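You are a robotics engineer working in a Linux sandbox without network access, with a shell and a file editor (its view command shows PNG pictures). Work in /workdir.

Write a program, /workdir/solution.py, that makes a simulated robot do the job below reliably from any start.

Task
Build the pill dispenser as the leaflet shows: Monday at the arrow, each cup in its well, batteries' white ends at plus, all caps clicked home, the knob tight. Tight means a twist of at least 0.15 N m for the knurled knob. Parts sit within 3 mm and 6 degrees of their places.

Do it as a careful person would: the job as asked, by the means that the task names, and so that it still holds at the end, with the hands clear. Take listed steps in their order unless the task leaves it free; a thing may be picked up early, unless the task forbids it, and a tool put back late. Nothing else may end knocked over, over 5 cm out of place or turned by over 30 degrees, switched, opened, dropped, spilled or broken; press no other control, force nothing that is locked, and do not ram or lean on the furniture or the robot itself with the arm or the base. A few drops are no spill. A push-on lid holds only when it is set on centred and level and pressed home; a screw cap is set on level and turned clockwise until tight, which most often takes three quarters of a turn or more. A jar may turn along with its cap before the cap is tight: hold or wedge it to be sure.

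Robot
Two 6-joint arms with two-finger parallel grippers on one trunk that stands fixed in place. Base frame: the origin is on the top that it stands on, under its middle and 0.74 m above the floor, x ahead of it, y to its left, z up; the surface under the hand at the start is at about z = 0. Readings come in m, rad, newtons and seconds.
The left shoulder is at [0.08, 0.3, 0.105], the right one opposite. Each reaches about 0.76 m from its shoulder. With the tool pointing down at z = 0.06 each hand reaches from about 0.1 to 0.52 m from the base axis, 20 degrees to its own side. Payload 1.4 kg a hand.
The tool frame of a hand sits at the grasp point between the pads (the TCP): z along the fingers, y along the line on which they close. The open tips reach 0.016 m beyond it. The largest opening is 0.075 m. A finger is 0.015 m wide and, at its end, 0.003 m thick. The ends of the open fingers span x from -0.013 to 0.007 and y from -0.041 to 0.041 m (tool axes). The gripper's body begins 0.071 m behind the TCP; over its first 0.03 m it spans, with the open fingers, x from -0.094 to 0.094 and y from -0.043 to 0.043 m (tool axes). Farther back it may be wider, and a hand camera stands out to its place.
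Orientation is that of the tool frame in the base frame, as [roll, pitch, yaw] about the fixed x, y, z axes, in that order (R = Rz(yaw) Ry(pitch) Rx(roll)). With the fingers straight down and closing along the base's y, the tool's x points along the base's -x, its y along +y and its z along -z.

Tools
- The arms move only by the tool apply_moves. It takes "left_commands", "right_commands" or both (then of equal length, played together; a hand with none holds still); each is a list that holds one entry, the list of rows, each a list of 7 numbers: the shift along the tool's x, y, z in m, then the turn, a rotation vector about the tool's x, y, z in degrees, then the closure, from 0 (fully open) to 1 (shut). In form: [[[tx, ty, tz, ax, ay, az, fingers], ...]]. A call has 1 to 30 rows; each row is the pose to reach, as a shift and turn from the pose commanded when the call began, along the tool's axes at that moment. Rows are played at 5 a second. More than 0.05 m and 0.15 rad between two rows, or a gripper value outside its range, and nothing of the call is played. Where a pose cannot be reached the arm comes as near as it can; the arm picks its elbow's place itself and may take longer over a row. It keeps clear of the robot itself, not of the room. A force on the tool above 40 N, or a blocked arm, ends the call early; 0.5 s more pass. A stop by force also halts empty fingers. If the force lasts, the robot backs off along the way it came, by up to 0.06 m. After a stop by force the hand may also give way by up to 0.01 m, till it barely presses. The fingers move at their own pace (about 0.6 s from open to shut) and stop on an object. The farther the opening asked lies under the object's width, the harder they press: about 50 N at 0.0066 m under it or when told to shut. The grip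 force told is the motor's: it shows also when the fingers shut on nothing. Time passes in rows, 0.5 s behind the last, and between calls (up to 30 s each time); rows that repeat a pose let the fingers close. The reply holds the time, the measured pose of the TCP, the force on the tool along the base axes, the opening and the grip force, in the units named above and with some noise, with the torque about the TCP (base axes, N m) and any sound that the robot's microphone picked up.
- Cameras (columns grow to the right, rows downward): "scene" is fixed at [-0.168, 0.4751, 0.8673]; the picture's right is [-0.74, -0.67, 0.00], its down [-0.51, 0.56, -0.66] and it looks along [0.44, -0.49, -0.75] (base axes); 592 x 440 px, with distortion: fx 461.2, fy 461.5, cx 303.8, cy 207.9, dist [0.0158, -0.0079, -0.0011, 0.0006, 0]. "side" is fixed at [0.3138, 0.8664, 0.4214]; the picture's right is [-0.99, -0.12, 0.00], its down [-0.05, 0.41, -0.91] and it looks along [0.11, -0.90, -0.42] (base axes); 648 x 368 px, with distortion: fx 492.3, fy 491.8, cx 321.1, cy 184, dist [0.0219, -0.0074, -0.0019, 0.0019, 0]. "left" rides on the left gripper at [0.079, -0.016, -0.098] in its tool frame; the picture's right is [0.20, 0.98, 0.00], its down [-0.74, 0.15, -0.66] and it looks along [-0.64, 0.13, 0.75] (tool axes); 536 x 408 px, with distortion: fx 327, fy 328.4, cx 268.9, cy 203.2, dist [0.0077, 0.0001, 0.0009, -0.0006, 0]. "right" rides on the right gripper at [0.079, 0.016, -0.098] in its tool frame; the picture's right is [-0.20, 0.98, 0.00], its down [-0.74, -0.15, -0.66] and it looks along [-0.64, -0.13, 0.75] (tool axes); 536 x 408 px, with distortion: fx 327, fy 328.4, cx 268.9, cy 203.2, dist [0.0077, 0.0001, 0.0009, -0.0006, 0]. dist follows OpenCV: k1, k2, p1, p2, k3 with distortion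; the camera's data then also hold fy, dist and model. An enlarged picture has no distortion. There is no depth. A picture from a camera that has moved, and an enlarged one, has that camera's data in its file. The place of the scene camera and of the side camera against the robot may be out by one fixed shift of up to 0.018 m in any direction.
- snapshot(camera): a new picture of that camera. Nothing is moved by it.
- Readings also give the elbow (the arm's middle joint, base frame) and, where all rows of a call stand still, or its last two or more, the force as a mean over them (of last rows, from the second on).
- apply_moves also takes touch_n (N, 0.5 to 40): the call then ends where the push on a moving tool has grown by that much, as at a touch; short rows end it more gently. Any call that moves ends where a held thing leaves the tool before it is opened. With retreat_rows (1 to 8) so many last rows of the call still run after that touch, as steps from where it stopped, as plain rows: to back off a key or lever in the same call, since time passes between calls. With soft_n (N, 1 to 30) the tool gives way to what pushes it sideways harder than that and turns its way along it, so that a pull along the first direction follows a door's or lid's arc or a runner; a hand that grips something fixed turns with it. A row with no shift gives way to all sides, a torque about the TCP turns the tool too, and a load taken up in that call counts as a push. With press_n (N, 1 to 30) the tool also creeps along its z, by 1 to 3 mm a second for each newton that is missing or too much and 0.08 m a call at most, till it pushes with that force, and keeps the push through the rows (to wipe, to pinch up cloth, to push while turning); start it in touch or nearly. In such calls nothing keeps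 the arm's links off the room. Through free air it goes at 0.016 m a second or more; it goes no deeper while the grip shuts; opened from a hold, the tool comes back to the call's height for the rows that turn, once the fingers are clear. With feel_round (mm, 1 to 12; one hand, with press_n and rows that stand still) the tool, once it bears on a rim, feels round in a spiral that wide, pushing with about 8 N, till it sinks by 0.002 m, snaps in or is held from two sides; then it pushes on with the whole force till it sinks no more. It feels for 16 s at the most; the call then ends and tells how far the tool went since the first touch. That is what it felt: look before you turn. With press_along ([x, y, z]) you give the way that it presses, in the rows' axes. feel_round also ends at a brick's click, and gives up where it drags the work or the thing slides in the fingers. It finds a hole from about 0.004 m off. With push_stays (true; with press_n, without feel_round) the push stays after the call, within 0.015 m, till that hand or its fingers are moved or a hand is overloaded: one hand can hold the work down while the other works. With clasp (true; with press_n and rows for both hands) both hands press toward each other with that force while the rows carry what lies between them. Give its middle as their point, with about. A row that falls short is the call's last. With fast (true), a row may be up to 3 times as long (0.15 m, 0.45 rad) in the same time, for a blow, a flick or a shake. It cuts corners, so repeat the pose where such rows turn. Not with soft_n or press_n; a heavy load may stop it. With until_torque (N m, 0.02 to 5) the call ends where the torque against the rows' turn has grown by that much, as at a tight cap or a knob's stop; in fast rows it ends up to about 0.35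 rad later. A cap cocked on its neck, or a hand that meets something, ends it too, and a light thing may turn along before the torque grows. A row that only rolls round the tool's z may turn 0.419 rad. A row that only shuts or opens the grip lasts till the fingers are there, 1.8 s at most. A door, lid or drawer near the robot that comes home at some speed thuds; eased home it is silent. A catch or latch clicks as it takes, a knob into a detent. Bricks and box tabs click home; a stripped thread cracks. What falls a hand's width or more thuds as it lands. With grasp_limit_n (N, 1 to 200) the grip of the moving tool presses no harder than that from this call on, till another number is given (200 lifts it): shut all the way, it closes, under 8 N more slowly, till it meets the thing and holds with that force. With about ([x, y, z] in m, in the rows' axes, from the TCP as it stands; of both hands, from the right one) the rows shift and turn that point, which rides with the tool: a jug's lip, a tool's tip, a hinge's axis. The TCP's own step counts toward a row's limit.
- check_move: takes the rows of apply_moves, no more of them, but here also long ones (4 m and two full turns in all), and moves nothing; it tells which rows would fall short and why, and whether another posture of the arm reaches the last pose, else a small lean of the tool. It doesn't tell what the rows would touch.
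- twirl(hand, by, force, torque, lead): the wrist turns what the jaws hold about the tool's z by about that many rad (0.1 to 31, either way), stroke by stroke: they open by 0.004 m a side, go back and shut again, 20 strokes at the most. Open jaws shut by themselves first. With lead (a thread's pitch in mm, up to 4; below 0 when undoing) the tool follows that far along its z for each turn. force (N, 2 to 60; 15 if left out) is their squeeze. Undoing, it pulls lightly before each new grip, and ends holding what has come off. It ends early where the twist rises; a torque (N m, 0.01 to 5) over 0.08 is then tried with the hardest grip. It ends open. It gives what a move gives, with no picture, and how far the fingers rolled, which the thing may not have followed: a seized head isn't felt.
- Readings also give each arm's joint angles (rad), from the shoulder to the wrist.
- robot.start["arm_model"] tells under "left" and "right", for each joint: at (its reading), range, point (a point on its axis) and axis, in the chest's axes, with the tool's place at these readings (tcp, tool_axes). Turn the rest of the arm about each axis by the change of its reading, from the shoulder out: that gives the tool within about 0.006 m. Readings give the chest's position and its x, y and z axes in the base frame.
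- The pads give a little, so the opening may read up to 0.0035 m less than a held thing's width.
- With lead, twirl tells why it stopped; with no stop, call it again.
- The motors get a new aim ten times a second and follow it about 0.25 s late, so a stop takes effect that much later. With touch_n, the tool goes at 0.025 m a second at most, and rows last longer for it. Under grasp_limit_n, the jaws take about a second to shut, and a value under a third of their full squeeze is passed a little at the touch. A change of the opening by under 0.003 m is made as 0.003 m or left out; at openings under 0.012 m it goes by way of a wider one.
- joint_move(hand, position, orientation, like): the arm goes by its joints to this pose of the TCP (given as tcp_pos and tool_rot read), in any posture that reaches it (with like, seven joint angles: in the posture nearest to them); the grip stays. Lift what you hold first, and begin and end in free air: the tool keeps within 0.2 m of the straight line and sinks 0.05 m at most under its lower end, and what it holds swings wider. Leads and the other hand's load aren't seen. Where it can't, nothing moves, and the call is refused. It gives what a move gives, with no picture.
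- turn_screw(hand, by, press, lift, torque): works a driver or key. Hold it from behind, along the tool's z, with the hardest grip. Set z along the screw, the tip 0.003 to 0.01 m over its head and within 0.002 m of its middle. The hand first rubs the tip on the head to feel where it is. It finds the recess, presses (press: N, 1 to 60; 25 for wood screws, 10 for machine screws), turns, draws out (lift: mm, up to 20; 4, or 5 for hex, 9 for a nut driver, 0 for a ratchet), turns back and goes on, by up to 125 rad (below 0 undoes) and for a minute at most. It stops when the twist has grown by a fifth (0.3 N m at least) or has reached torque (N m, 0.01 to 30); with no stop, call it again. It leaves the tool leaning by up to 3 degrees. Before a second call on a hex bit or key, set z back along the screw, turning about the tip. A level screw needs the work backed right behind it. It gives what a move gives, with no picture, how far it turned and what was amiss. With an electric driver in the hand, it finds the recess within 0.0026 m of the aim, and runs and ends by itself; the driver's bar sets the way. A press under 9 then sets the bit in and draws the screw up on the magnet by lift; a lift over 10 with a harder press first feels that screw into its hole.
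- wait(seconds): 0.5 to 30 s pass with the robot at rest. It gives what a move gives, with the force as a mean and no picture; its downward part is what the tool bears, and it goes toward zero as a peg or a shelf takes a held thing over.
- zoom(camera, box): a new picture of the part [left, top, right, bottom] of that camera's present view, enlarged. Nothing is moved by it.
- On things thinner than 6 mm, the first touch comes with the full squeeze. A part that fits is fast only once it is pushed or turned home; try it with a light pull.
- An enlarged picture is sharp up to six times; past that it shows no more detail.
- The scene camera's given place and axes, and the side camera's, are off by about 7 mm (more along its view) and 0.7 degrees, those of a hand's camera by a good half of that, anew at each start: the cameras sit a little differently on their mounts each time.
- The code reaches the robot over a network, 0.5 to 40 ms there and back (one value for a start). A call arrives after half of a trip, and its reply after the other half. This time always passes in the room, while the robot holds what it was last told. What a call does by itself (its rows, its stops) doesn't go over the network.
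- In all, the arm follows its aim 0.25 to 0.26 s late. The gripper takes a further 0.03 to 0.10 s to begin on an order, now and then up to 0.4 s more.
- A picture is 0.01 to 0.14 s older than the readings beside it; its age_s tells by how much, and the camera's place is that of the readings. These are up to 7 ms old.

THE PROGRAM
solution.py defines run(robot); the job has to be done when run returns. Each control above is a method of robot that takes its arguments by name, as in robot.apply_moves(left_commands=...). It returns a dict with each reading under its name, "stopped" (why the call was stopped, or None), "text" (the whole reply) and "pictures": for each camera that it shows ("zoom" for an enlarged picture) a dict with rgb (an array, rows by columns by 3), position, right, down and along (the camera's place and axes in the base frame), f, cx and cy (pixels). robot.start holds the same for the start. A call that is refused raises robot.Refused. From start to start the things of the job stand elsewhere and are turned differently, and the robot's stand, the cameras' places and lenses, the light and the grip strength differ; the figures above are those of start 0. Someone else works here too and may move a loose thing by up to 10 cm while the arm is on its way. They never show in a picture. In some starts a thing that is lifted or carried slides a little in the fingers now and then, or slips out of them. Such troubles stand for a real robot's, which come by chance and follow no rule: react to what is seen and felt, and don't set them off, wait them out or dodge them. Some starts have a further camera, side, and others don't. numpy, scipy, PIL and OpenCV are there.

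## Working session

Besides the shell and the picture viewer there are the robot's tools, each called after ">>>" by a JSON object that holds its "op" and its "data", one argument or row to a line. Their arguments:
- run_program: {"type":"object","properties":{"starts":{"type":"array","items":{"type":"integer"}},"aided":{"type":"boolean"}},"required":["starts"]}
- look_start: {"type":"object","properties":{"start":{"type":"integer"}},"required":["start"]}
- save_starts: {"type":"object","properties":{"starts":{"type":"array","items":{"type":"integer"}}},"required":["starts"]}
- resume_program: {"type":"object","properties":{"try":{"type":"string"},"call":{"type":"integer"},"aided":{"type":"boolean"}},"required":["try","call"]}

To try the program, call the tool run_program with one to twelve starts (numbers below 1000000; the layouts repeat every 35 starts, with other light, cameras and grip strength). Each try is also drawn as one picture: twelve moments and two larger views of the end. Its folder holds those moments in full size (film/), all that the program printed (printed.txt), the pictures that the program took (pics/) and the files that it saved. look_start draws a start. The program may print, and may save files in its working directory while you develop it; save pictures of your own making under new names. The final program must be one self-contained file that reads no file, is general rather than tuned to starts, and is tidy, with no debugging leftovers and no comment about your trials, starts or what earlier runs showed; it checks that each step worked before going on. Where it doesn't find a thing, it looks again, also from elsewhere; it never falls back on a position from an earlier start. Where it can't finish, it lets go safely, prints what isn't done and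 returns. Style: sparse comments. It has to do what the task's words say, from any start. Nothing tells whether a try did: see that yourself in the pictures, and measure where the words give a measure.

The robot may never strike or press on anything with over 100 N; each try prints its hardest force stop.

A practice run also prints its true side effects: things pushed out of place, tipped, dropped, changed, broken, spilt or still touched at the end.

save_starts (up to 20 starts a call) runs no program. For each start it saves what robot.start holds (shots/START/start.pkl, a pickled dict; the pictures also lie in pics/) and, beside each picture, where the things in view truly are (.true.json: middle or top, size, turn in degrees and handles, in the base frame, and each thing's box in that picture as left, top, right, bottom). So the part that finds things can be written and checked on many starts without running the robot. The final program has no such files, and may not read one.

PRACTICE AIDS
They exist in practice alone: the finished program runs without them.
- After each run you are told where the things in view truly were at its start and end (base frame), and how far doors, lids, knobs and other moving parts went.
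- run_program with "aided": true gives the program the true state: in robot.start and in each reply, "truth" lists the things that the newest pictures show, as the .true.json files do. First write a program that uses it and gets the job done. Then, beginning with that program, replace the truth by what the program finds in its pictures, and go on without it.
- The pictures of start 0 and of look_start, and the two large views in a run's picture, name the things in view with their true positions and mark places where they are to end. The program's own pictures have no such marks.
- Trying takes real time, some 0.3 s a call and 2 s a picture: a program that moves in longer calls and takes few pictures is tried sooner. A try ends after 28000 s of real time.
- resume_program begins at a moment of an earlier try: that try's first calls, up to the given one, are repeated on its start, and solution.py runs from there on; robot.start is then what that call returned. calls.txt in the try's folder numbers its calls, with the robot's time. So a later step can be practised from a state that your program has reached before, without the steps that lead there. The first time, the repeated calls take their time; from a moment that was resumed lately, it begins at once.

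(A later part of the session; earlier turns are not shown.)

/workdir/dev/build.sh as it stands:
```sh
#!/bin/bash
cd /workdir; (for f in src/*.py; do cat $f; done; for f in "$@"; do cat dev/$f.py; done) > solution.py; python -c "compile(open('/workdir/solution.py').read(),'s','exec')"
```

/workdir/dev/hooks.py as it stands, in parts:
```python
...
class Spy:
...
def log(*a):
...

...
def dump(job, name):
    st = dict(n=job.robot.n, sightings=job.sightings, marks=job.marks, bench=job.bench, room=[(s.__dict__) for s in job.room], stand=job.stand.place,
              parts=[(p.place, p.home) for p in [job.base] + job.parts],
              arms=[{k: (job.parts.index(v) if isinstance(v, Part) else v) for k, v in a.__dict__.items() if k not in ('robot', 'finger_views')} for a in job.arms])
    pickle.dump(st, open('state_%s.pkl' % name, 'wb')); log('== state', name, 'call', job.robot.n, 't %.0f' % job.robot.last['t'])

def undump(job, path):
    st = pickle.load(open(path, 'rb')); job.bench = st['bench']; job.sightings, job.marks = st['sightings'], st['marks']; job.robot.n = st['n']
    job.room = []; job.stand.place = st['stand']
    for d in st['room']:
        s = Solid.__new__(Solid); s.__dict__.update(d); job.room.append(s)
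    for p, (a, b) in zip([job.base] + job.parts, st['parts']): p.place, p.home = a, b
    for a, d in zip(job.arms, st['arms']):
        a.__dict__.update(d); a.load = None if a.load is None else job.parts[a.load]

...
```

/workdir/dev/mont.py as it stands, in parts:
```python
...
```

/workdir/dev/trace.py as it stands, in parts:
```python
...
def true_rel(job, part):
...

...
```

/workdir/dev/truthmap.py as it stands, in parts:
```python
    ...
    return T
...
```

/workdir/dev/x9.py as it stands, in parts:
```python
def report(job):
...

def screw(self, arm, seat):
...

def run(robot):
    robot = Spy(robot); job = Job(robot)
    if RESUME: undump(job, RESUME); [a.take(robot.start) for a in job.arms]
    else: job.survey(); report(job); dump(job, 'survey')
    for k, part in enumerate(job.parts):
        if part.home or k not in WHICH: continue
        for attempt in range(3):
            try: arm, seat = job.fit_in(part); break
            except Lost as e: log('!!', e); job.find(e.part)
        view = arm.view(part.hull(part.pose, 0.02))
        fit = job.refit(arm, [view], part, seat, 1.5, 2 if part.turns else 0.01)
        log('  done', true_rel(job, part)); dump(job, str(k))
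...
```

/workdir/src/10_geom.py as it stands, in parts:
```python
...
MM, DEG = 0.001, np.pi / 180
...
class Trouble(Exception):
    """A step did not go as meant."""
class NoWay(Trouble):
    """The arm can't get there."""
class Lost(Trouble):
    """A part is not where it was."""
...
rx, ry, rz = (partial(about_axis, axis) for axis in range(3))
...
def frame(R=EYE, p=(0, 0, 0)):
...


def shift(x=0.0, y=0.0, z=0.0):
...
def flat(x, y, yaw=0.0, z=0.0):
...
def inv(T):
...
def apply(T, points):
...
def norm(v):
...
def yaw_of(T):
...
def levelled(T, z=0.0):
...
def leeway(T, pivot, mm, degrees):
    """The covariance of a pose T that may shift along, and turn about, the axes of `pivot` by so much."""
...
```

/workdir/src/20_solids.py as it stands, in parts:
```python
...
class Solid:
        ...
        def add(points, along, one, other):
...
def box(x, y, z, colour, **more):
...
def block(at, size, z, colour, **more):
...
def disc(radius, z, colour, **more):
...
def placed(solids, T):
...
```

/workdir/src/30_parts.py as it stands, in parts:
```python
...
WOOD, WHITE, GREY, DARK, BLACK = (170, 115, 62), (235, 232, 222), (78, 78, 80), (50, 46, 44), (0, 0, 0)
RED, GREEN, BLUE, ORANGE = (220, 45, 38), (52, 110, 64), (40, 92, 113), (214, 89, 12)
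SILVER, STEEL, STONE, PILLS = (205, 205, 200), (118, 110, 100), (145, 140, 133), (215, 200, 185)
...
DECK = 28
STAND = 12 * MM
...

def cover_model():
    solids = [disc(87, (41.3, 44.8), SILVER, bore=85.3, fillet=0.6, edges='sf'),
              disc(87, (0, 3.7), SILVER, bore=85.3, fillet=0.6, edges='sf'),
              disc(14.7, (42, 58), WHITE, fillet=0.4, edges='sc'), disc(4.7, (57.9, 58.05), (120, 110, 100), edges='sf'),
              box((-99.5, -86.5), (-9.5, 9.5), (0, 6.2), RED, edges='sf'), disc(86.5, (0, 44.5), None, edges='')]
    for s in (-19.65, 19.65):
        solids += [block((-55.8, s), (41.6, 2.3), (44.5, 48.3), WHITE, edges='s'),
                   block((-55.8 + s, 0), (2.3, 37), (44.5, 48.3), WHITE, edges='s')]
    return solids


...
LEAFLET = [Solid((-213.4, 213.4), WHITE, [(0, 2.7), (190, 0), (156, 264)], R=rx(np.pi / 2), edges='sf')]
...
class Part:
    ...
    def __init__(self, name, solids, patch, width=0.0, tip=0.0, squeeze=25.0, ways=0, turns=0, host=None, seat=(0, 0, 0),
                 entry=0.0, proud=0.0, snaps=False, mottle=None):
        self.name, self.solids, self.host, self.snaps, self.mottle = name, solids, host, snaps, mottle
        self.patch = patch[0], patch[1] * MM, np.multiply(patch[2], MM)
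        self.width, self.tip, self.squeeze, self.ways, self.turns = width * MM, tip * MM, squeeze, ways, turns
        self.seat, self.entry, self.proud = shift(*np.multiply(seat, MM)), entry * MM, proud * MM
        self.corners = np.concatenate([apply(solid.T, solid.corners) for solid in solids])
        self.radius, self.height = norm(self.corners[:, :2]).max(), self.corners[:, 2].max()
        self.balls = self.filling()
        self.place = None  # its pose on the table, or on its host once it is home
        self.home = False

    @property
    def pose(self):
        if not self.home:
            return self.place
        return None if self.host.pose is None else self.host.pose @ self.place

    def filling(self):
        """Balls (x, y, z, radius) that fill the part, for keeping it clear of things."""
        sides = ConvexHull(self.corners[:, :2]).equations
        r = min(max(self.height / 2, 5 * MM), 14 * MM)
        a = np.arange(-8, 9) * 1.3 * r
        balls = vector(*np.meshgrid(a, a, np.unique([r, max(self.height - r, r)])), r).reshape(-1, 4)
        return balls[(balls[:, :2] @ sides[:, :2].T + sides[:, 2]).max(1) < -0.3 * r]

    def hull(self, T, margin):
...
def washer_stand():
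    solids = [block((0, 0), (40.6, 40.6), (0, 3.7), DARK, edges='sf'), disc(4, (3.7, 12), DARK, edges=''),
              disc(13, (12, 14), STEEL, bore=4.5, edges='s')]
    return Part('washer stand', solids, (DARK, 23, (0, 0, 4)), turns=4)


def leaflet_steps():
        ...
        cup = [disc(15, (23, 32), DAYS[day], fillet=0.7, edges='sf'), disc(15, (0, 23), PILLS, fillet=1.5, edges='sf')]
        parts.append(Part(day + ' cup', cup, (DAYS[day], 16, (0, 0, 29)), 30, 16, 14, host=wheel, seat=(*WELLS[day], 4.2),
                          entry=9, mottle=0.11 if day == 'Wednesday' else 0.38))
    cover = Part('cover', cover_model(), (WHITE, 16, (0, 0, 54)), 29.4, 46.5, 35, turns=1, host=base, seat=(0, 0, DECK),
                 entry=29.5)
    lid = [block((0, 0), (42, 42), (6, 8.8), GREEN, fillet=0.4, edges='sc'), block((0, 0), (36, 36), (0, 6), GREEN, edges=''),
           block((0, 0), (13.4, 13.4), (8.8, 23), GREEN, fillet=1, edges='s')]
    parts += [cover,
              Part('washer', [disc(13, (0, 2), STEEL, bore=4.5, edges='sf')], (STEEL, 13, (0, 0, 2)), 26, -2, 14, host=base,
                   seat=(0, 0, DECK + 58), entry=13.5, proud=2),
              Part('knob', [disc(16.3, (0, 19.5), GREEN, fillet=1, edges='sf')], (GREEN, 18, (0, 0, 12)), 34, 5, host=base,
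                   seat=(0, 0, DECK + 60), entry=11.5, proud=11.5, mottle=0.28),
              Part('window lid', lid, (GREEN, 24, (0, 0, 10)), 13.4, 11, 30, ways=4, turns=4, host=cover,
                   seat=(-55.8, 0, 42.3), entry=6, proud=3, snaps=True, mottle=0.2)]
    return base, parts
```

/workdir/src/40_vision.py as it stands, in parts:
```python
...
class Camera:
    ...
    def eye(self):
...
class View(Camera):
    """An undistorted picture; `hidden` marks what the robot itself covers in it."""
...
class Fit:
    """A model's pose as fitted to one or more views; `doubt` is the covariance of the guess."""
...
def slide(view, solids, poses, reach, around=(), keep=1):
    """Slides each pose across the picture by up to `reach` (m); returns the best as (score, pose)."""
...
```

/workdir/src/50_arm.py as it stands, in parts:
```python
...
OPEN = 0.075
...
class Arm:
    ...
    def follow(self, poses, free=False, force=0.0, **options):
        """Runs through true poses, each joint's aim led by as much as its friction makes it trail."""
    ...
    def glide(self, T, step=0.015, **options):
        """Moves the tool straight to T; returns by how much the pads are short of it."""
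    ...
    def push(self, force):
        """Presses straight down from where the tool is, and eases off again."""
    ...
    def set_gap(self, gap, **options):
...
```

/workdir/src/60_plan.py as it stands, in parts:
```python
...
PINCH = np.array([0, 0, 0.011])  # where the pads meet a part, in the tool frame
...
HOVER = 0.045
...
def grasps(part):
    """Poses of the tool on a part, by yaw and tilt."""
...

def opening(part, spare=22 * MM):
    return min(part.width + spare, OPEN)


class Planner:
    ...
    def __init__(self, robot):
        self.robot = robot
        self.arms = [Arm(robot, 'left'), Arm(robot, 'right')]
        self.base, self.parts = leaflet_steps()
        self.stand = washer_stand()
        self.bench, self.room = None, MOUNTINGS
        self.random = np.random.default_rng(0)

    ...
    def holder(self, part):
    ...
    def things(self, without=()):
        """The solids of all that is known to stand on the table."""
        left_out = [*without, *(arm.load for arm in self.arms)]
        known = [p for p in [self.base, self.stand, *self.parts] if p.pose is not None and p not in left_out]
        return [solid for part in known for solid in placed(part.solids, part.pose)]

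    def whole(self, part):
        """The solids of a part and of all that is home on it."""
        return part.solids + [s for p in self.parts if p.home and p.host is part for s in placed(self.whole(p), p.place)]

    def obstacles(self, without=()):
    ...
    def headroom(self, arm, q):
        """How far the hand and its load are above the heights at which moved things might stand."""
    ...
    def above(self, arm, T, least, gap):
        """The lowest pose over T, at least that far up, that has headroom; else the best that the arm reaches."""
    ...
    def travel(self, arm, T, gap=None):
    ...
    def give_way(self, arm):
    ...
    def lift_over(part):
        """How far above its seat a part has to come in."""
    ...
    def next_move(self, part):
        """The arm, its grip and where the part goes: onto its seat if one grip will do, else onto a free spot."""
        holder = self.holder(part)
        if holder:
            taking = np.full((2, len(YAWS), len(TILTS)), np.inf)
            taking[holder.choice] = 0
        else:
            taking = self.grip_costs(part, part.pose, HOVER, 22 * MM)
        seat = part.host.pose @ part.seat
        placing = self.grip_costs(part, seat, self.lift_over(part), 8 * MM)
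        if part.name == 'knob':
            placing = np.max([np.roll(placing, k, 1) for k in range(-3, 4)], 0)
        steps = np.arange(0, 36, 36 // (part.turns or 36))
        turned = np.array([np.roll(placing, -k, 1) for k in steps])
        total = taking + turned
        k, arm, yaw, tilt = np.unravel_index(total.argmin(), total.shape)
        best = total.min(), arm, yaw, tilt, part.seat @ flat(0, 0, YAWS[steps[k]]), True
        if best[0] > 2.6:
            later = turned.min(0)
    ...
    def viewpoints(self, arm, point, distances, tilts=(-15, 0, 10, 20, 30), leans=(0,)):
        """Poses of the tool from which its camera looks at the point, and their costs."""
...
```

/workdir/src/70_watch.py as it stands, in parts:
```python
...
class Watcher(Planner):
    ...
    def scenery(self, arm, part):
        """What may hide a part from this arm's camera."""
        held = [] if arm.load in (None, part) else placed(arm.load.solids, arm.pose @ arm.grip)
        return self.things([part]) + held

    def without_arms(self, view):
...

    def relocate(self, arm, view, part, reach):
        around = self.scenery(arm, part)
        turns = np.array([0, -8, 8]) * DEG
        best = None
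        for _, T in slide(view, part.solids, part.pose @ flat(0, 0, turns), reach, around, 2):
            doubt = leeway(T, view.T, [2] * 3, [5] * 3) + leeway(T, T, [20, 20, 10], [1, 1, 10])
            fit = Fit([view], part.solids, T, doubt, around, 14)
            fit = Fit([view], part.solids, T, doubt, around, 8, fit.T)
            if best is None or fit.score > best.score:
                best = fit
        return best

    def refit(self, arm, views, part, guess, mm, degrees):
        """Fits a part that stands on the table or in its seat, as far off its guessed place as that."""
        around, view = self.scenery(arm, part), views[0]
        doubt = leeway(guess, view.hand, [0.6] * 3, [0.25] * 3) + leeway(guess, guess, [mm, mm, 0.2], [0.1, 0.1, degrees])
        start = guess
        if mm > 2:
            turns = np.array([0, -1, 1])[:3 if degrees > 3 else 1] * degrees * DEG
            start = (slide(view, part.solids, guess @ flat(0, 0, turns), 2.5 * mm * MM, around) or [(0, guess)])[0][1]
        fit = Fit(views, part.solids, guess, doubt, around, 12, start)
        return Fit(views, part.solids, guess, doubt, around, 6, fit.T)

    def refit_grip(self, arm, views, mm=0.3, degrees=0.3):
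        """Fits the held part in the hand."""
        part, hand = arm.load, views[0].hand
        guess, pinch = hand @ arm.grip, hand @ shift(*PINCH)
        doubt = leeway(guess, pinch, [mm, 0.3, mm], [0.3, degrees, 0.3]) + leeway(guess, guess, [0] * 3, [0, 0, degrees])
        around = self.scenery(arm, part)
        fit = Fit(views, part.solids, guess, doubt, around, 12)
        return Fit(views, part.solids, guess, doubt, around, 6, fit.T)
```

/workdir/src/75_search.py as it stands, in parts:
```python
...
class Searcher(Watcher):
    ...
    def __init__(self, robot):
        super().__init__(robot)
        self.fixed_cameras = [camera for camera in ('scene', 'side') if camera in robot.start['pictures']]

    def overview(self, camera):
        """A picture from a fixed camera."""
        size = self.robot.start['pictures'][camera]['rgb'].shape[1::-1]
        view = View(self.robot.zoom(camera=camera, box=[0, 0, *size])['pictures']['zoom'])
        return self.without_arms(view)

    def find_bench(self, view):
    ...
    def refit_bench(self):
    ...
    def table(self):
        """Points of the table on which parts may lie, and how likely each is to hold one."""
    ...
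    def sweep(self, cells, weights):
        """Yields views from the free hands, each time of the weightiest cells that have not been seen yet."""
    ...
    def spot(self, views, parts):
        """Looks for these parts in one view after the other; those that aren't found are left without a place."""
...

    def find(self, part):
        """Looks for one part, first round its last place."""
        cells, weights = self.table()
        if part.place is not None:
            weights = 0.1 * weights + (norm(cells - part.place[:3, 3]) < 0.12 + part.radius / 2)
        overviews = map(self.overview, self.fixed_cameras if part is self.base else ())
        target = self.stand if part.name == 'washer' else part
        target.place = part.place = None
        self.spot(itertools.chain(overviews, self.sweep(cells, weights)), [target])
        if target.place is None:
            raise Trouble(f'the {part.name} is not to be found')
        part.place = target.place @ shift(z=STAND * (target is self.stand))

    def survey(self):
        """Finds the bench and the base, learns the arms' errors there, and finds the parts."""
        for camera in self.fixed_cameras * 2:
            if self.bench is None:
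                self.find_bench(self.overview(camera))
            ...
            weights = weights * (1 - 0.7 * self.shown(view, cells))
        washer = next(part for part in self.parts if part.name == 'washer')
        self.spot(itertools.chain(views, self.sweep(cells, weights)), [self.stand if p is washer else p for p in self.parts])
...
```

```bash
cd /workdir; cp -r src /tmp/src_bak_1; python - <<'E'
import re
def sub(path, old, new, n=1):
    s=open(path).read(); assert s.count(old)>=1, (path, old); open(path,'w').write(s.replace(old,new) if n==0 else s.replace(old,new,n))

# parts
sub('src/30_parts.py', '''def cover_model():
    solids = [disc(87, (41.3, 44.8), SILVER, bore=85.3, fillet=0.6, edges='sf'),
              disc(87, (0, 3.7), SILVER, bore=85.3, fillet=0.6, edges='sf'),
              disc(14.7, (42, 58), WHITE, fillet=0.4, edges='sc'), disc(4.7, (57.9, 58.05), (120, 110, 100), edges='sf'),
              box((-99.5, -86.5), (-9.5, 9.5), (0, 6.2), RED, edges='sf'), disc(86.5, (0, 44.5), None, edges='')]
    for s in (-19.65, 19.65):
        solids += [block((-55.8, s), (41.6, 2.3), (44.5, 48.3), WHITE, edges='s'),
                   block((-55.8 + s, 0), (2.3, 37), (44.5, 48.3), WHITE, edges='s')]
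    return solids
''', '''def window_and_tab():
    solids = [box((-99.5, -86.5), (-9.5, 9.5), (0, 6.2), RED, edges='sf')]
    for s in (-19.65, 19.65):
        solids += [block((-55.8, s), (41.6, 2.3), (44.5, 48.3), WHITE, edges='s'),
                   block((-55.8 + s, 0), (2.3, 37), (44.5, 48.3), WHITE, edges='s')]
    return solids


def cover_model():
    return [disc(87, (41.3, 44.8), SILVER, bore=85.3, fillet=0.6, edges='sf'),
            disc(87, (0, 3.7), SILVER, bore=85.3, fillet=0.6, edges='sf'),
            disc(14.7, (42, 58), WHITE, fillet=0.4, edges='sc'), disc(4.7, (57.9, 58.05), (120, 110, 100), edges='sf'),
            disc(86.5, (0, 44.5), None, edges=''), *window_and_tab()]
''')
sub('src/30_parts.py', "(STEEL, 13, (0, 0, 2)), 26, -2, 14, host=base,\n                   seat=(0, 0, DECK + 58), entry=13.5, proud=2)", "(STEEL, 13, (0, 0, 2)), 26, -3, 14, host=base,\n                   seat=(0, 0, DECK + 58), entry=13.5, proud=3)")

# planner
sub('src/60_plan.py', '''        left_out = [*without, *(arm.load for arm in self.arms)]
        known = [p for p in [self.base, self.stand, *self.parts] if p.pose is not None and p not in left_out]
        return [solid for part in known for solid in placed(part.solids, part.pose)]
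''', '''        left_out = [*without, *(arm.load for arm in self.arms)]
        known = [p for p in [self.base, self.stand, *self.parts] if p.pose is not None and not p.on(*left_out)]
        return [solid for part in known for solid in placed(part.solids, part.pose)]
''')
sub('src/30_parts.py', '''    def filling(self):''', '''    def on(self, *parts):
        """Whether it is one of these, or built onto one."""
        return self in parts or self.home and self.host.on(*parts)

    def filling(self):''')
sub('src/60_plan.py', "        self.stand = washer_stand()\n", "        self.cover, self.washer, self.knob = self.parts[-4:-1]\n        self.stand = washer_stand()\n")
sub('src/60_plan.py', "if part.name == 'knob':", "if part is self.knob:")
E
grep -n "leaflet\|LEAFLET" src/*.py | head -20; ls runs/018_start25 runs/018_start19 | grep -v "^fit.*held" | tr '\n' ' '
```

```text
src/10_geom.py:1:"""Builds the weekly pill dispenser in the order of its leaflet.
src/30_parts.py:68:LEAFLET = [Solid((-213.4, 213.4), WHITE, [(0, 2.7), (190, 0), (156, 264)], R=rx(np.pi / 2), edges='sf')]
src/30_parts.py:69:BENCH = LEAFLET + [box((205, 400), (-900, 1500), (0, 900), None), box((-520, 400), (-900, -550), (0, 900), None),
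src/30_parts.py:127:def leaflet_steps():
src/30_parts.py:128:    """The base and the parts in the leaflet's order."""
src/60_plan.py:28:        self.base, self.parts = leaflet_steps()
src/75_search.py:20:        """Places the bench by its leaflet, with slack for the fixed camera's error."""
src/75_search.py:22:        fits = [Fit([view], LEAFLET, T, leeway(T, T, [30, 30, 0.2], [0.1, 0.1, 3]) + leeway(T, view.T, [5] * 3, [0.5] * 3),
src/75_search.py:23:                    reach=10) for _, T in slide(view, LEAFLET, poses, 0.08, keep=6)]
src/75_search.py:28:            self.room += [solid for y in (-0.03, 0.03) for solid in placed(LEAFLET, self.bench @ shift(-0.035, y))]
src/75_search.py:31:        views = [view for view in self.past_views() if len(Edges(view, LEAFLET, self.bench)) > 25]
src/75_search.py:34:            fit = Fit(views, LEAFLET, self.bench, doubt, reach=reach, start=T)
src/75_search.py:57:        free = distance_to(MOUNTINGS + placed(LEAFLET, self.bench), sight_lines, 0.02).min(0) > 0.005
src/75_search.py:170:            raise Trouble('the leaflet is not to be found')
runs/018_start19: calls.txt film film.png fit_052a_cupwheel.jpg fit_059a_cupwheel.jpg fit_062a_base.jpg fit_068a_base.jpg fit_085a_cupwheel.jpg fit_088a_cover.jpg fit_095a_cover.jpg fit_098a_base.jpg fit_104a_base.jpg fit_126a_base.jpg fit_145a_base.jpg fit_164a_base.jpg fits.pkl log.txt pics printed.txt solution.py state_4.pkl state_survey.pkl  runs/018_start25: calls.txt film film.png fit_052a_cupwheel.jpg fit_059a_cupwheel.jpg fit_062a_base.jpg fit_068a_base.jpg fit_082a_cupwheel.jpg fit_085a_cover.jpg fit_092a_cover.jpg fit_108a_cover.jpg fit_115a_cover.jpg fit_118a_base.jpg fit_124a_base.jpg fit_146a_cover.jpg fit_149a_washer.jpg fits.pkl log.txt pics printed.txt solution.py state_12.pkl state_4.pkl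 state_survey.pkl 
```

```bash
cd /workdir; python dev/mont.py v/a.jpg 3 520 runs/018_start12/fit_096a_cover.jpg runs/018_start12/fit_157a_cover.jpg runs/018_start12/fit_160a_washer.jpg runs/018_start12/fit_175a_base.jpg runs/018_start12/fit_175b_base.jpg runs/018_start12/fit_194a_knob.jpg; tail -32 runs/018_start12/log.txt
```

```text
  167 refit washer 0.50 n 55 [  1.1  -0.4   0.3 | -0.0  0.0  -0.0]
  took: gap 23.6 grip vs plan [ -2.0  -0.0  -2.2 | -0.1  0.0  -0.0]
  171 grip 0.14 n 71 [ -0.3   0.0  -0.2 | -0.0  0.0   0.0] gap 23.6
  171 refit base 0.33 n 91 [ -1.4   1.9  -0.3 | -0.2  0.1   0.0]
!! the base is not where it was
## washer left tilt 28 final True call 172 t 289 real 472 cpu 49
  175 grip 0.27 n 68 [ -0.1  -0.0  -0.0 | -0.0  0.0   0.0] gap 23.6
  175 refit base 0.03 n 147 [ -1.3  -3.2   0.1 | -0.1  0.0  -0.0]
!! the base is not where it was
## washer left tilt 28 final True call 176 t 293 real 485 cpu 52
  179 grip 0.26 n 68 [ -0.0  -0.0   0.0 | -0.0  0.0   0.0] gap 23.6
  179 refit base 0.03 n 146 [ -1.6  -3.1   0.1 | -0.0  0.0  -0.0]
!! the base is not where it was
  181 refit washer 0.00 n 0 [  0.0   0.0   0.0 |  0.0  0.0   0.0]
  done TRUE [  7.0 -22.0  37.0 |  0.0  0.0  -6.0]
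== state 13 call 181 t 296
## knob left tilt 20 final True call 181 t 296 real 501 cpu 53
  184 grip 0.38 n 77 [  0.2   0.1   0.3 |  0.0  0.6  -0.0] gap 23.6
  184 refit base 0.03 n 210 [  2.0  -1.0   0.1 | -0.0 -0.0  -0.0]
!! the base is not where it was
## knob left tilt 20 final True call 185 t 300 real 513 cpu 56
  188 grip 0.36 n 75 [ -0.0   0.0   0.1 |  0.0  0.2  -0.0] gap 23.6
  188 refit base 0.02 n 213 [  2.0  -1.0   0.1 | -0.0 -0.0   0.0]
!! the base is not where it was
## knob left tilt 20 final True call 189 t 303 real 526 cpu 58
  192 grip 0.38 n 75 [ -0.0   0.0   0.0 |  0.0  0.1  -0.0] gap 23.6
  192 refit base 0.02 n 210 [  1.8  -1.2   0.1 | -0.0 -0.0   0.1]
!! the base is not where it was
  194 refit knob 0.00 n 0 [  0.0   0.0   0.0 |  0.0  0.0   0.0]
  done 
== state 14 call 194 t 306
## window lid left tilt 12 final True call 194 t 306 real 540 cpu 59
```

View /workdir/v/a.jpg

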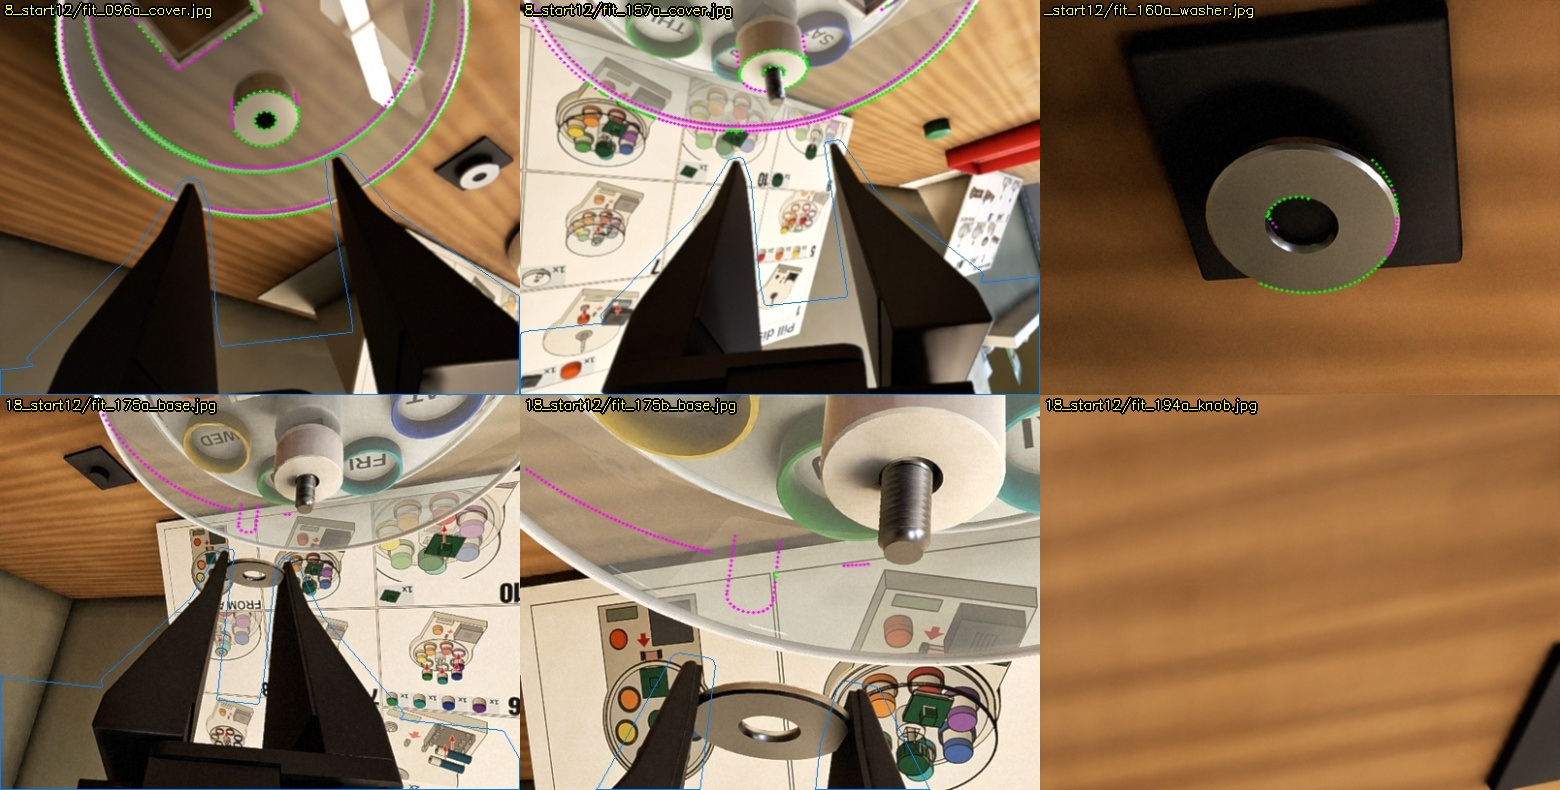

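```bash
cd /workdir; python - <<'E'
def sub(path, old, new, n=1):
    s=open(path).read(); assert s.count(old)>=1, (path, old); open(path,'w').write(s.replace(old,new) if n==0 else s.replace(old,new,n))
s=open('src/70_watch.py').read()
i=s.index('    def relocate(')
s=s[:i]+'''    def relocate(self, arm, view, part, reach):
        solids, around = self.whole(part), self.scenery(arm, part)
        best = Fit([], solids, part.pose, np.eye(6))
        for _, T in slide(view, solids, part.pose @ flat(0, 0, np.array([0, -8, 8]) * DEG), reach, around, 2):
            doubt = leeway(T, view.T, [2] * 3, [5] * 3) + leeway(T, T, [20, 20, 10], [1, 1, 10])
            fit = Fit([view], solids, T, doubt, around, 14)
            best = max(best, Fit([view], solids, T, doubt, around, 8, fit.T), key=lambda fit: fit.score)
        return best

    def refit(self, arm, views, part, guess, mm, degrees, height=0.2):
        """Fits a part that stands on the table or in its seat, about as far off its guessed place as that."""
        solids, around, view = self.whole(part), self.scenery(arm, part), views[0]
        doubt = leeway(guess, view.hand, [0.6] * 3, [0.25] * 3) + leeway(guess, guess, [mm, mm, height], [0.1, 0.1, degrees])
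        start = guess
        if mm > 2:
            turns = np.array([0, -1, 1])[:3 if degrees > 3 else 1] * degrees * DEG
            start = (slide(view, solids, guess @ flat(0, 0, turns), 2.5 * mm * MM, around) or [(0, guess)])[0][1]
        fit = Fit(views, solids, guess, doubt, around, 12, start)
        return Fit(views, solids, guess, doubt, around, 6, fit.T)

    def refit_grip(self, arm, views, mm=0.3, degrees=0.3):
        """Fits the held part in the hand."""
        part, hand = arm.load, views[0].hand
        guess, pinch = hand @ arm.grip, hand @ shift(*PINCH)
        doubt = leeway(guess, pinch, [mm, 0.3, mm], [0.3, degrees, 0.3]) + leeway(guess, guess, [0] * 3, [0, 0, degrees])
        around = self.scenery(arm, part)
        fit = Fit(views, part.solids, guess, doubt, around, 12)
        return Fit(views, part.solids, guess, doubt, around, 6, fit.T)

    def look_at(self, part):
        """A steep view of a part from a free hand."""
        middle, options = apply(part.pose, part.corners.mean(0)), []
        for arm in (arm for arm in self.arms if arm.load is None):
            T, cost = self.viewpoints(arm, middle, (0.22, 0.27, 0.33, 0.42), (-30, -15, 0, 15), (-20, 0, 20))
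            options += [(cost[k] + 0.2 * self.random.random(), arm, T[k]) for k in np.argsort(cost)[:3]]
        for _, arm, T in sorted(options, key=lambda option: option[0]):
            try:
                self.give_way(arm)
                self.travel(arm, T, 0.004)
                return arm, self.without_arms(arm.view(part.hull(part.pose, 0.04)))
            except NoWay:
                continue
        raise NoWay('no view of the ' + part.name)

    def inspect(self, part):
        """Fixes the place of a large part; the cover's yaw shows in its window and tab alone."""
        arm, view = self.look_at(part)
        fit = self.relocate(arm, view, part, 0.045)
        if part is self.cover and fit.score > 0.25:
            turned = fit.T @ flat(0, 0, np.arange(0, 360, 4) * DEG)
            for vote, T in slide(view, window_and_tab(), turned, 4 * MM, placed(part.solids[:4], fit.T)):
                fit = self.refit(arm, [view], part, frame(T[:3, :3], fit.T[:3, 3]), 1.5, 3)
        if fit.score < 0.33:
            raise Lost(part)
        part.place = levelled(fit.T)

'''
s=s.replace('''        return self.things([part]) + held
''','''        return self.things([part]) + held + placed(LEAFLET, self.bench)
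''')
open('src/70_watch.py','w').write(s)

s=open('src/75_search.py').read()
i=s.index('    def find(self, part):'); j=s.index('    def survey(')
s=s[:i]+'''    def find(self, part):
        """Looks for one part, first round its last place; failing that, for all loose parts afresh."""
        cells, weights = self.table()
        near = 0 if part.place is None else norm(cells - part.place[:3, 3]) < 0.12 + part.radius / 2
        overviews = map(self.overview, self.fixed_cameras if part is self.base else ())
        self.spot(itertools.chain(overviews, self.sweep(cells, 0.1 * weights + near)), [part])
        if part.place is None and part is not self.base:
            self.spot(self.sweep(cells, weights), self.loose_parts())
        if part.place is None:
            raise Trouble(f'the {part.name} is not to be found')

    def loose_parts(self):
        return [part.carrier or part for part in self.parts if not part.home and not self.holder(part)]

'''+s[j:]
i=s.index("        washer = next(")
s=s[:i]+'''        self.spot(itertools.chain(views, self.sweep(cells, weights)), self.loose_parts())
        self.refit_bench()

'''
open('src/75_search.py','w').write(s)

sub('src/30_parts.py','''        self.home = False

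    @property
    def pose(self):
        if not self.home:
            return self.place
        return None if self.host.pose is None else self.host.pose @ self.place
''','''        self.home = False
        self.carrier = None  # the stand that it lies on

    @property
    def pose(self):
        if self.carrier:
            return None if self.carrier.place is None else self.carrier.place @ shift(z=STAND)
        if self.home:
            return None if self.host.pose is None else self.host.pose @ self.place
        return self.place
''')
sub('src/30_parts.py','''        return self in parts or self.home and self.host.on(*parts)''','''        return self in parts or self.carrier in parts or self.home and self.host.on(*parts)''')
sub('src/30_parts.py','''    solids = [block((0, 0), (40.6, 40.6), (0, 3.7), DARK, edges='sf'), disc(4, (3.7, 12), DARK, edges=''),
              disc(13, (12, 14), STEEL, bore=4.5, edges='s')]
''','''    solids = [block((0, 0), (40.6, 40.6), (0, 3.7), DARK, edges='sf'), disc(4, (3.7, 12), DARK, edges='')]
''')
sub('src/60_plan.py',"        self.stand = washer_stand()\n","        self.stand = self.washer.carrier = washer_stand()\n")
sub('src/60_plan.py','''        left_out = [*without, *(arm.load for arm in self.arms)]
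''','''        left_out = [*without, *(arm.load for arm in self.arms if arm.load)]
''')
sub('src/60_plan.py','''        """The solids of a part and of all that is home on it."""
        return part.solids + [s for p in self.parts if p.home and p.host is part for s in placed(self.whole(p), p.place)]
''','''        """The solids of a part and of all that is on it."""
        if part is self.washer.carrier:
            return part.solids + placed(self.washer.solids, shift(z=STAND))
        return part.solids + [s for p in self.parts if p.home and p.host is part for s in placed(self.whole(p), p.place)]
''')
sub('src/60_plan.py','''def opening(part, spare=22 * MM):
    return min(part.width + spare, OPEN)''','''def opening(part, spare=22 * MM):
    return min(part.width + (min(spare, 11 * MM) if part.carrier else spare), OPEN)''')
E
cat > src/80_job.py <<'E'

# ---------------------------------------------------------------- the job

TIGHT = 0.2


class Job(Searcher):

    def lower(self, arm, T, heights, free=False):
        """Steps down through these heights above T; tells whether it got through them untouched."""
        for height in heights:
            short = arm.glide(shift(z=height) @ T, free=free)
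            if arm.cut_short or short[2] < (-5 if free else -3.2) * MM:
                return False
        return True

    def approach(self, arm, T, height):
        """Comes down through free air to that height above T."""
        start = (arm.pose - T)[2, 3] - height
        steps = np.r_[np.arange(start, 0.018, -0.025), [step for step in (0.009, 0.004) if step < start - MM], 0] + height
        if not self.lower(arm, T, steps, free=True):
            raise Trouble('something is in the way')

    @staticmethod
    def centre(arm, T, heights, tolerance):
        """Sinks in small steps, which keep the joints from sticking, till the tool is right over T."""
        for height in heights:
            if norm(arm.glide(shift(z=height) @ T, free=True)[:2]) < tolerance:
                break

    def rise(self, arm, least):
        arm.glide(self.above(arm, arm.pose, least, arm.gap))

    def sight_part(self, arm, part, views, mm, height):
        """Adds a view of a part that is to be picked up; returns its pose as this arm has to reckon with it."""
        thing = part.carrier or part
        guess = shift(z=height) @ thing.pose
        views.insert(0, arm.view(thing.hull(guess, 3 * mm * MM + 4 * MM)))
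        degrees = 0.01 if not thing.turns else 1 if part is self.cover else mm
        fit = self.refit(arm, views, thing, guess, mm, degrees, 3)
        if fit.score < 0.27:
            raise Lost(thing)
        thing.place = levelled(fit.T)
        return shift(z=fit.T[2, 3]) @ part.pose

    def take(self, arm, part):
        gap, G, views = opening(part), grasps(part)[arm.choice[1:]], []
        self.give_way(arm)
        self.travel(arm, self.above(arm, part.pose @ G, HOVER, gap), gap)
        pose = self.sight_part(arm, part, views, 6, 0)
        self.approach(arm, pose @ G, min(part.height - part.tip, 0.016) + 0.004)
        pose = self.sight_part(arm, part, views, 1.9, (pose - part.pose)[2, 3])
        self.approach(arm, pose @ G, 1.5 * MM)
        self.centre(arm, pose @ G, np.array([1, 0.5, 0]) * MM, 1 * MM)
        arm.play([arm.q], 0, grasp_limit_n=part.squeeze)
        if abs(arm.gap - part.width + 1.2 * MM) > 2.5 * MM:
            raise Trouble('missed the ' + part.name)
        view = arm.view(part.hull(pose, 0.008))
        sideways = (inv(view.hand) @ pose)[1, 3]
        pose = shift(*-sideways * view.hand[:3, 1]) @ pose
        degrees = 0.01 if not part.turns else 0.7 if part is self.cover else 2
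        fit = self.refit(arm, [view], part, pose, 1.5, degrees)
        arm.load, arm.grip, part.carrier = part, inv(view.hand) @ fit.T, None
        part.place = levelled(fit.T)
        self.rise(arm, HOVER)

    def put_down(self, arm, pose):
        part, T = arm.load, pose @ inv(arm.grip)
        self.travel(arm, self.above(arm, T, HOVER, arm.gap))
        self.approach(arm, T, 0.01)
        self.lower(arm, T, np.arange(7.5, -13, -2.5) * MM)
        part.place = levelled(arm.pose @ arm.grip)
        self.let_go(arm, 22 * MM)

    def let_go(self, arm, spare):
        arm.play([arm.q])
        part, arm.load = arm.load, None
        arm.set_gap(opening(part, spare))
        self.rise(arm, HOVER)

    def sight_host(self, arm, views, host, guess, mm):
        """Fits what a part is built onto; returns its pose as this arm has to reckon with it."""
        fit = self.refit(arm, views, host, guess, mm, 1.5 if host is self.base else 3, 3 if mm > 2 else 1)
        if fit.count < 40:
            return guess
        if fit.score < 0.3:
            raise Lost(self.base)
        if host is not self.base:
            play = (4.5 if host is not self.cover else 1) * DEG
            host.place = host.seat @ flat(0, 0, np.clip(yaw_of(inv(self.base.pose) @ fit.T), -play, play))
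        self.base.place = levelled(fit.T if host is self.base else fit.T @ inv(host.place))
        return fit.T

    def sight_seat(self, arm, target, seat, mm):
        """Looks at the held part and its host; returns the seat's pose."""
        part = arm.load
        both = np.r_[part.hull(seat, 0.02), part.hull(arm.pose @ arm.grip, 0.005)]
        views = [arm.view()] + ([arm.view(both)] if part.radius < 0.05 else [])
        arm.grip = inv(views[-1].hand) @ self.refit_grip(arm, views[-1:], 0.4, 0.5).T
        return self.sight_host(arm, views, part.host, levelled(seat, seat[2, 3]) @ inv(target), mm) @ target

    def insert(self, arm, target):
        """Brings the held part down into its seat; returns the seat's pose."""
        part = arm.load
        seat = part.host.pose @ target
        self.travel(arm, self.above(arm, seat @ inv(arm.grip), self.lift_over(part), arm.gap))
        seat = self.sight_seat(arm, target, seat, 4)
        for attempt in range(5):
            self.approach(arm, seat @ inv(arm.grip), part.entry + 0.004)
            seat = self.sight_seat(arm, target, seat, 1.5)
            aside = 0.8 * MM * rz(2.4 * attempt)[:, 0] * (attempt > 1)
            T = shift(*aside) @ seat @ inv(arm.grip)
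            self.centre(arm, T, np.array([3, 2.5, 2, 1.5]) * MM + part.entry, 0.55 * MM)
            self.lower(arm, T, np.arange(part.entry - 1 * MM, part.proud - 7 * MM, -2.5 * MM))
            if part is self.cover and self.height_over(arm, seat) < 9 * MM:
                self.wiggle(arm, seat)
            if self.height_over(arm, seat) < part.proud + 2.5 * MM and (not part.snaps or self.snap(arm)):
                return seat
            arm.glide(shift(z=part.entry + 0.012) @ T)
        raise Trouble('the ' + part.name + " doesn't go in")

    def wiggle(self, arm, seat):
        """Turns the held part to and fro under a light push, so that its tab drops between the keys."""
        for turns in ((0, 4), (4, -4), (-4, 0)):
            height = self.height_over(arm, seat) - 1 * MM
            arm.follow(seat @ flat(0, 0, np.linspace(*turns, 9) * DEG, height) @ inv(arm.grip), force=4)

    @staticmethod
    def height_over(arm, seat):
        return (inv(seat) @ arm.pose @ arm.grip)[2, 3]

    def snap(self, arm):
        clicks = arm.clicks
        for force in (12, 18, 25, 32):
            arm.push(force)
            if arm.clicks > clicks:
                return True
        return False

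    def fit_in(self, part):
        if part is self.cover and not self.holder(part):
            self.inspect(part)
        for _ in range(4):
            choice, target, final = self.next_move(part)
            arm = self.arms[choice[0]]
            if arm.load is None:
                arm.choice = choice
                self.take(arm, part)
            if final:
                break
            self.put_down(arm, target)
        else:
            raise Trouble('no grip brings the ' + part.name + ' to its seat')
        self.give_way(arm)
        seat = self.insert(arm, target)
        if part is self.knob:
            self.screw(arm, seat)
        part.place, part.home = target, True
        self.let_go(arm, 8 * MM)
        return arm, seat

    def back_off(self):
        """Lifts both hands clear of what they were at."""
        for arm in self.arms:
            arm.play([arm.q], None if arm.load or arm.gap < 5 * MM else min(arm.gap + 8 * MM, OPEN))
            if self.headroom(arm, arm.q) < 0:
                self.rise(arm, HOVER)

    def attempt(self, part):
        for thing in (self.base, part.carrier or part):
            if thing in self.lost or thing.place is None:
                self.find(thing)
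                self.lost.discard(thing)
                if thing is self.base:
                    self.inspect(thing)
        return self.fit_in(part)

    def build(self, part):
        for _ in range(6):
            try:
                return self.attempt(part)
            except Lost as lost:
                self.lost.add(lost.part)
                last = lost
            except Trouble as trouble:
                last = trouble
            self.note_trouble(last)
            self.back_off()
        raise last
E
python - <<'E'
s=open('/workdir/src/75_search.py').read()
s=s.replace("        self.fixed_cameras = [","        self.lost = set()\n        self.fixed_cameras = [")
open('/workdir/src/75_search.py','w').write(s)
s=open('/workdir/dev/x9.py').read()
i=s.index('def run(robot):')
s=s[:i]+'''def note_trouble(self, e): log('!!', repr(e), '>'.join(x.name for x in traceback.extract_tb(e.__traceback__)))
Job.note_trouble = note_trouble

def run(robot):
    robot = Spy(robot); job = Job(robot)
    try:
        if RESUME: undump(job, RESUME); [a.take(robot.start) for a in job.arms]
        else: job.survey(); report(job); dump(job, 'survey')
        for k, part in enumerate(job.parts):
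            if part.home or k not in WHICH: continue
            arm, seat = job.build(part)
            views = [arm.view(), arm.view(part.hull(seat, 0.02))]
            fit = job.refit(arm, views[1:], part, seat, 1.5, 2 if part.turns else 0.01, 1.5)
            log('  done', true_rel(job, part)); dump(job, str(k))
    except Exception: log(traceback.format_exc()); print('CRASH')
RESUME = None; WHICH = [4, 12, 13, 14, 15]
'''
open('/workdir/dev/x9.py','w').write(s)
s=open('/workdir/dev/hooks.py').read()
s=s.replace("    for a, d in zip(job.arms, st['arms']):","    if job.washer.home or st.get('off_stand'): job.washer.carrier = None\n    for a, d in zip(job.arms, st['arms']):")
s=s.replace("stand=job.stand.place,","stand=job.stand.place, off_stand=job.washer.carrier is None,")
open('/workdir/dev/hooks.py','w').write(s)
E
grep -n "def build" -A3 src/80_job.py | head -3; echo "RESUME='/workdir/runs/018_start12/state_12.pkl'" > dev/cfg.py; dev/build.sh hooks trace x9 cfg; sed -n 1,12p runs/018_start12/calls.txt; grep -c . runs/018_start12/calls.txt
```

```text
178:    def build(self, part):
179-        for _ in range(6):
180-            try:
1 0.1 s zoom
2 3.4 s apply_moves
3 4.7 s apply_moves
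4 4.7 s zoom
5 9.5 s apply_moves
6 9.5 s zoom
7 16.5 s apply_moves
8 16.5 s zoom
9 20.6 s apply_moves
10 20.6 s zoom
11 24.5 s apply_moves
12 24.5 s zoom
194
```

```bash
cd /workdir; python - <<'E'
def sub(path, old, new, n=1):
    s=open(path).read(); assert s.count(old)>=1, (path, old); open(path,'w').write(s.replace(old,new) if n==0 else s.replace(old,new,n))
sub('src/75_search.py',"""        self.fixed_cameras = [camera for camera in ('scene', 'side') if camera in robot.start['pictures']]
""","""        self.fixed_cameras = {camera: picture['rgb'].shape[1::-1] for camera, picture in robot.start['pictures'].items()
                              if camera in ('scene', 'side')}
""")
sub('src/75_search.py',"""        size = self.robot.start['pictures'][camera]['rgb'].shape[1::-1]
        view = View(self.robot.zoom(camera=camera, box=[0, 0, *size])['pictures']['zoom'])
        return self.without_arms(view)
""","""        reply = self.robot.zoom(camera=camera, box=[0, 0, *self.fixed_cameras[camera]])
        return self.without_arms(View(reply['pictures']['zoom']))
""")
sub('src/75_search.py',"for camera in self.fixed_cameras * 2:","for camera in [*self.fixed_cameras] * 2:")
sub('dev/hooks.py',"stand=job.stand.place,","cams=job.fixed_cameras, stand=job.stand.place,")
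sub('dev/hooks.py',"    job.room = [];","    job.fixed_cameras = st.get('cams', {'scene': (592, 440)}); job.room = [];")
E
dev/build.sh hooks trace x9 cfg
```

```text
(no output)
```

>>> {"op": "resume_program", "data": {
  "try": "018_start12",
  "call": 157,
  "aided": true
}}

```text
start 12: the program ran to its end; ended at 660 s after 309 calls; force stops 0; side effects: none; picture: runs/020_start12/film.png
truly, at the start (base frame, m): dispenser base middle [0.36, 0.12, 0.05], turned -90.0 degrees; monday dose cup middle [0.257, -0.16, 0.016], turned 179.0 degrees; tuesday dose cup middle [0.189, -0.035, 0.016], turned 132.0 degrees; wednesday dose cup middle [0.095, -0.056, 0.016], turned 127.0 degrees; thursday dose cup middle [0.356, -0.078, 0.016], turned -105.0 degrees; friday dose cup middle [0.302, -0.1, 0.016], turned -92.0 degrees; saturday dose cup middle [0.313, -0.162, 0.016], turned -101.0 degrees; sunday dose cup middle [0.319, -0.011, 0.016], turned -120.0 degrees; cup wheel middle [0.393, 0.354, 0.015], turned -173.0 degrees; dispenser cover middle [0.467, -0.248, 0.029], turned -21.0 degrees; cover washer middle [0.444, -0.064, 0.013], turned -88.0 degrees; dispenser battery middle [0.253, -0.04, 0.007], turned 56.0 degrees; dispenser battery middle [0.298, 0.535, 0.007], turned 42.0 degrees; battery hatch middle [0.125, 0.503, 0.011], turned 22.0 degrees; alarm lens middle [0.156, 0.392, 0.012], turned 89.0 degrees; window lid middle [0.134, 0.184, 0.012], turned 52.0 degrees
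truly, at the end (base frame, m): dispenser base middle [0.36, 0.12, 0.05], turned -90.0 degrees; monday dose cup middle [0.257, -0.16, 0.016], turned 179.0 degrees; tuesday dose cup middle [0.189, -0.035, 0.016], turned 132.0 degrees; wednesday dose cup middle [0.095, -0.056, 0.016], turned 127.0 degrees; thursday dose cup middle [0.356, -0.078, 0.016], turned -105.0 degrees; friday dose cup middle [0.302, -0.1, 0.016], turned -92.0 degrees; saturday dose cup middle [0.313, -0.162, 0.016], turned -101.0 degrees; sunday dose cup middle [0.319, -0.011, 0.016], turned -120.0 degrees; cup wheel middle [0.4, 0.119, 0.045], turned -90.0 degrees; dispenser cover middle [0.394, 0.12, 0.057], turned -90.0 degrees; dispenser battery middle [0.253, -0.04, 0.007], turned 56.0 degrees; dispenser battery middle [0.298, 0.535, 0.007], turned 42.0 degrees; battery hatch middle [0.125, 0.503, 0.011], turned 22.0 degrees; alarm lens middle [0.156, 0.392, 0.012], turned 89.0 degrees; window lid middle [0.345, 0.12, 0.082], turned -180.0 degrees; knurled knob middle [0.4, 0.12, 0.099], turned -30.0 degrees
```

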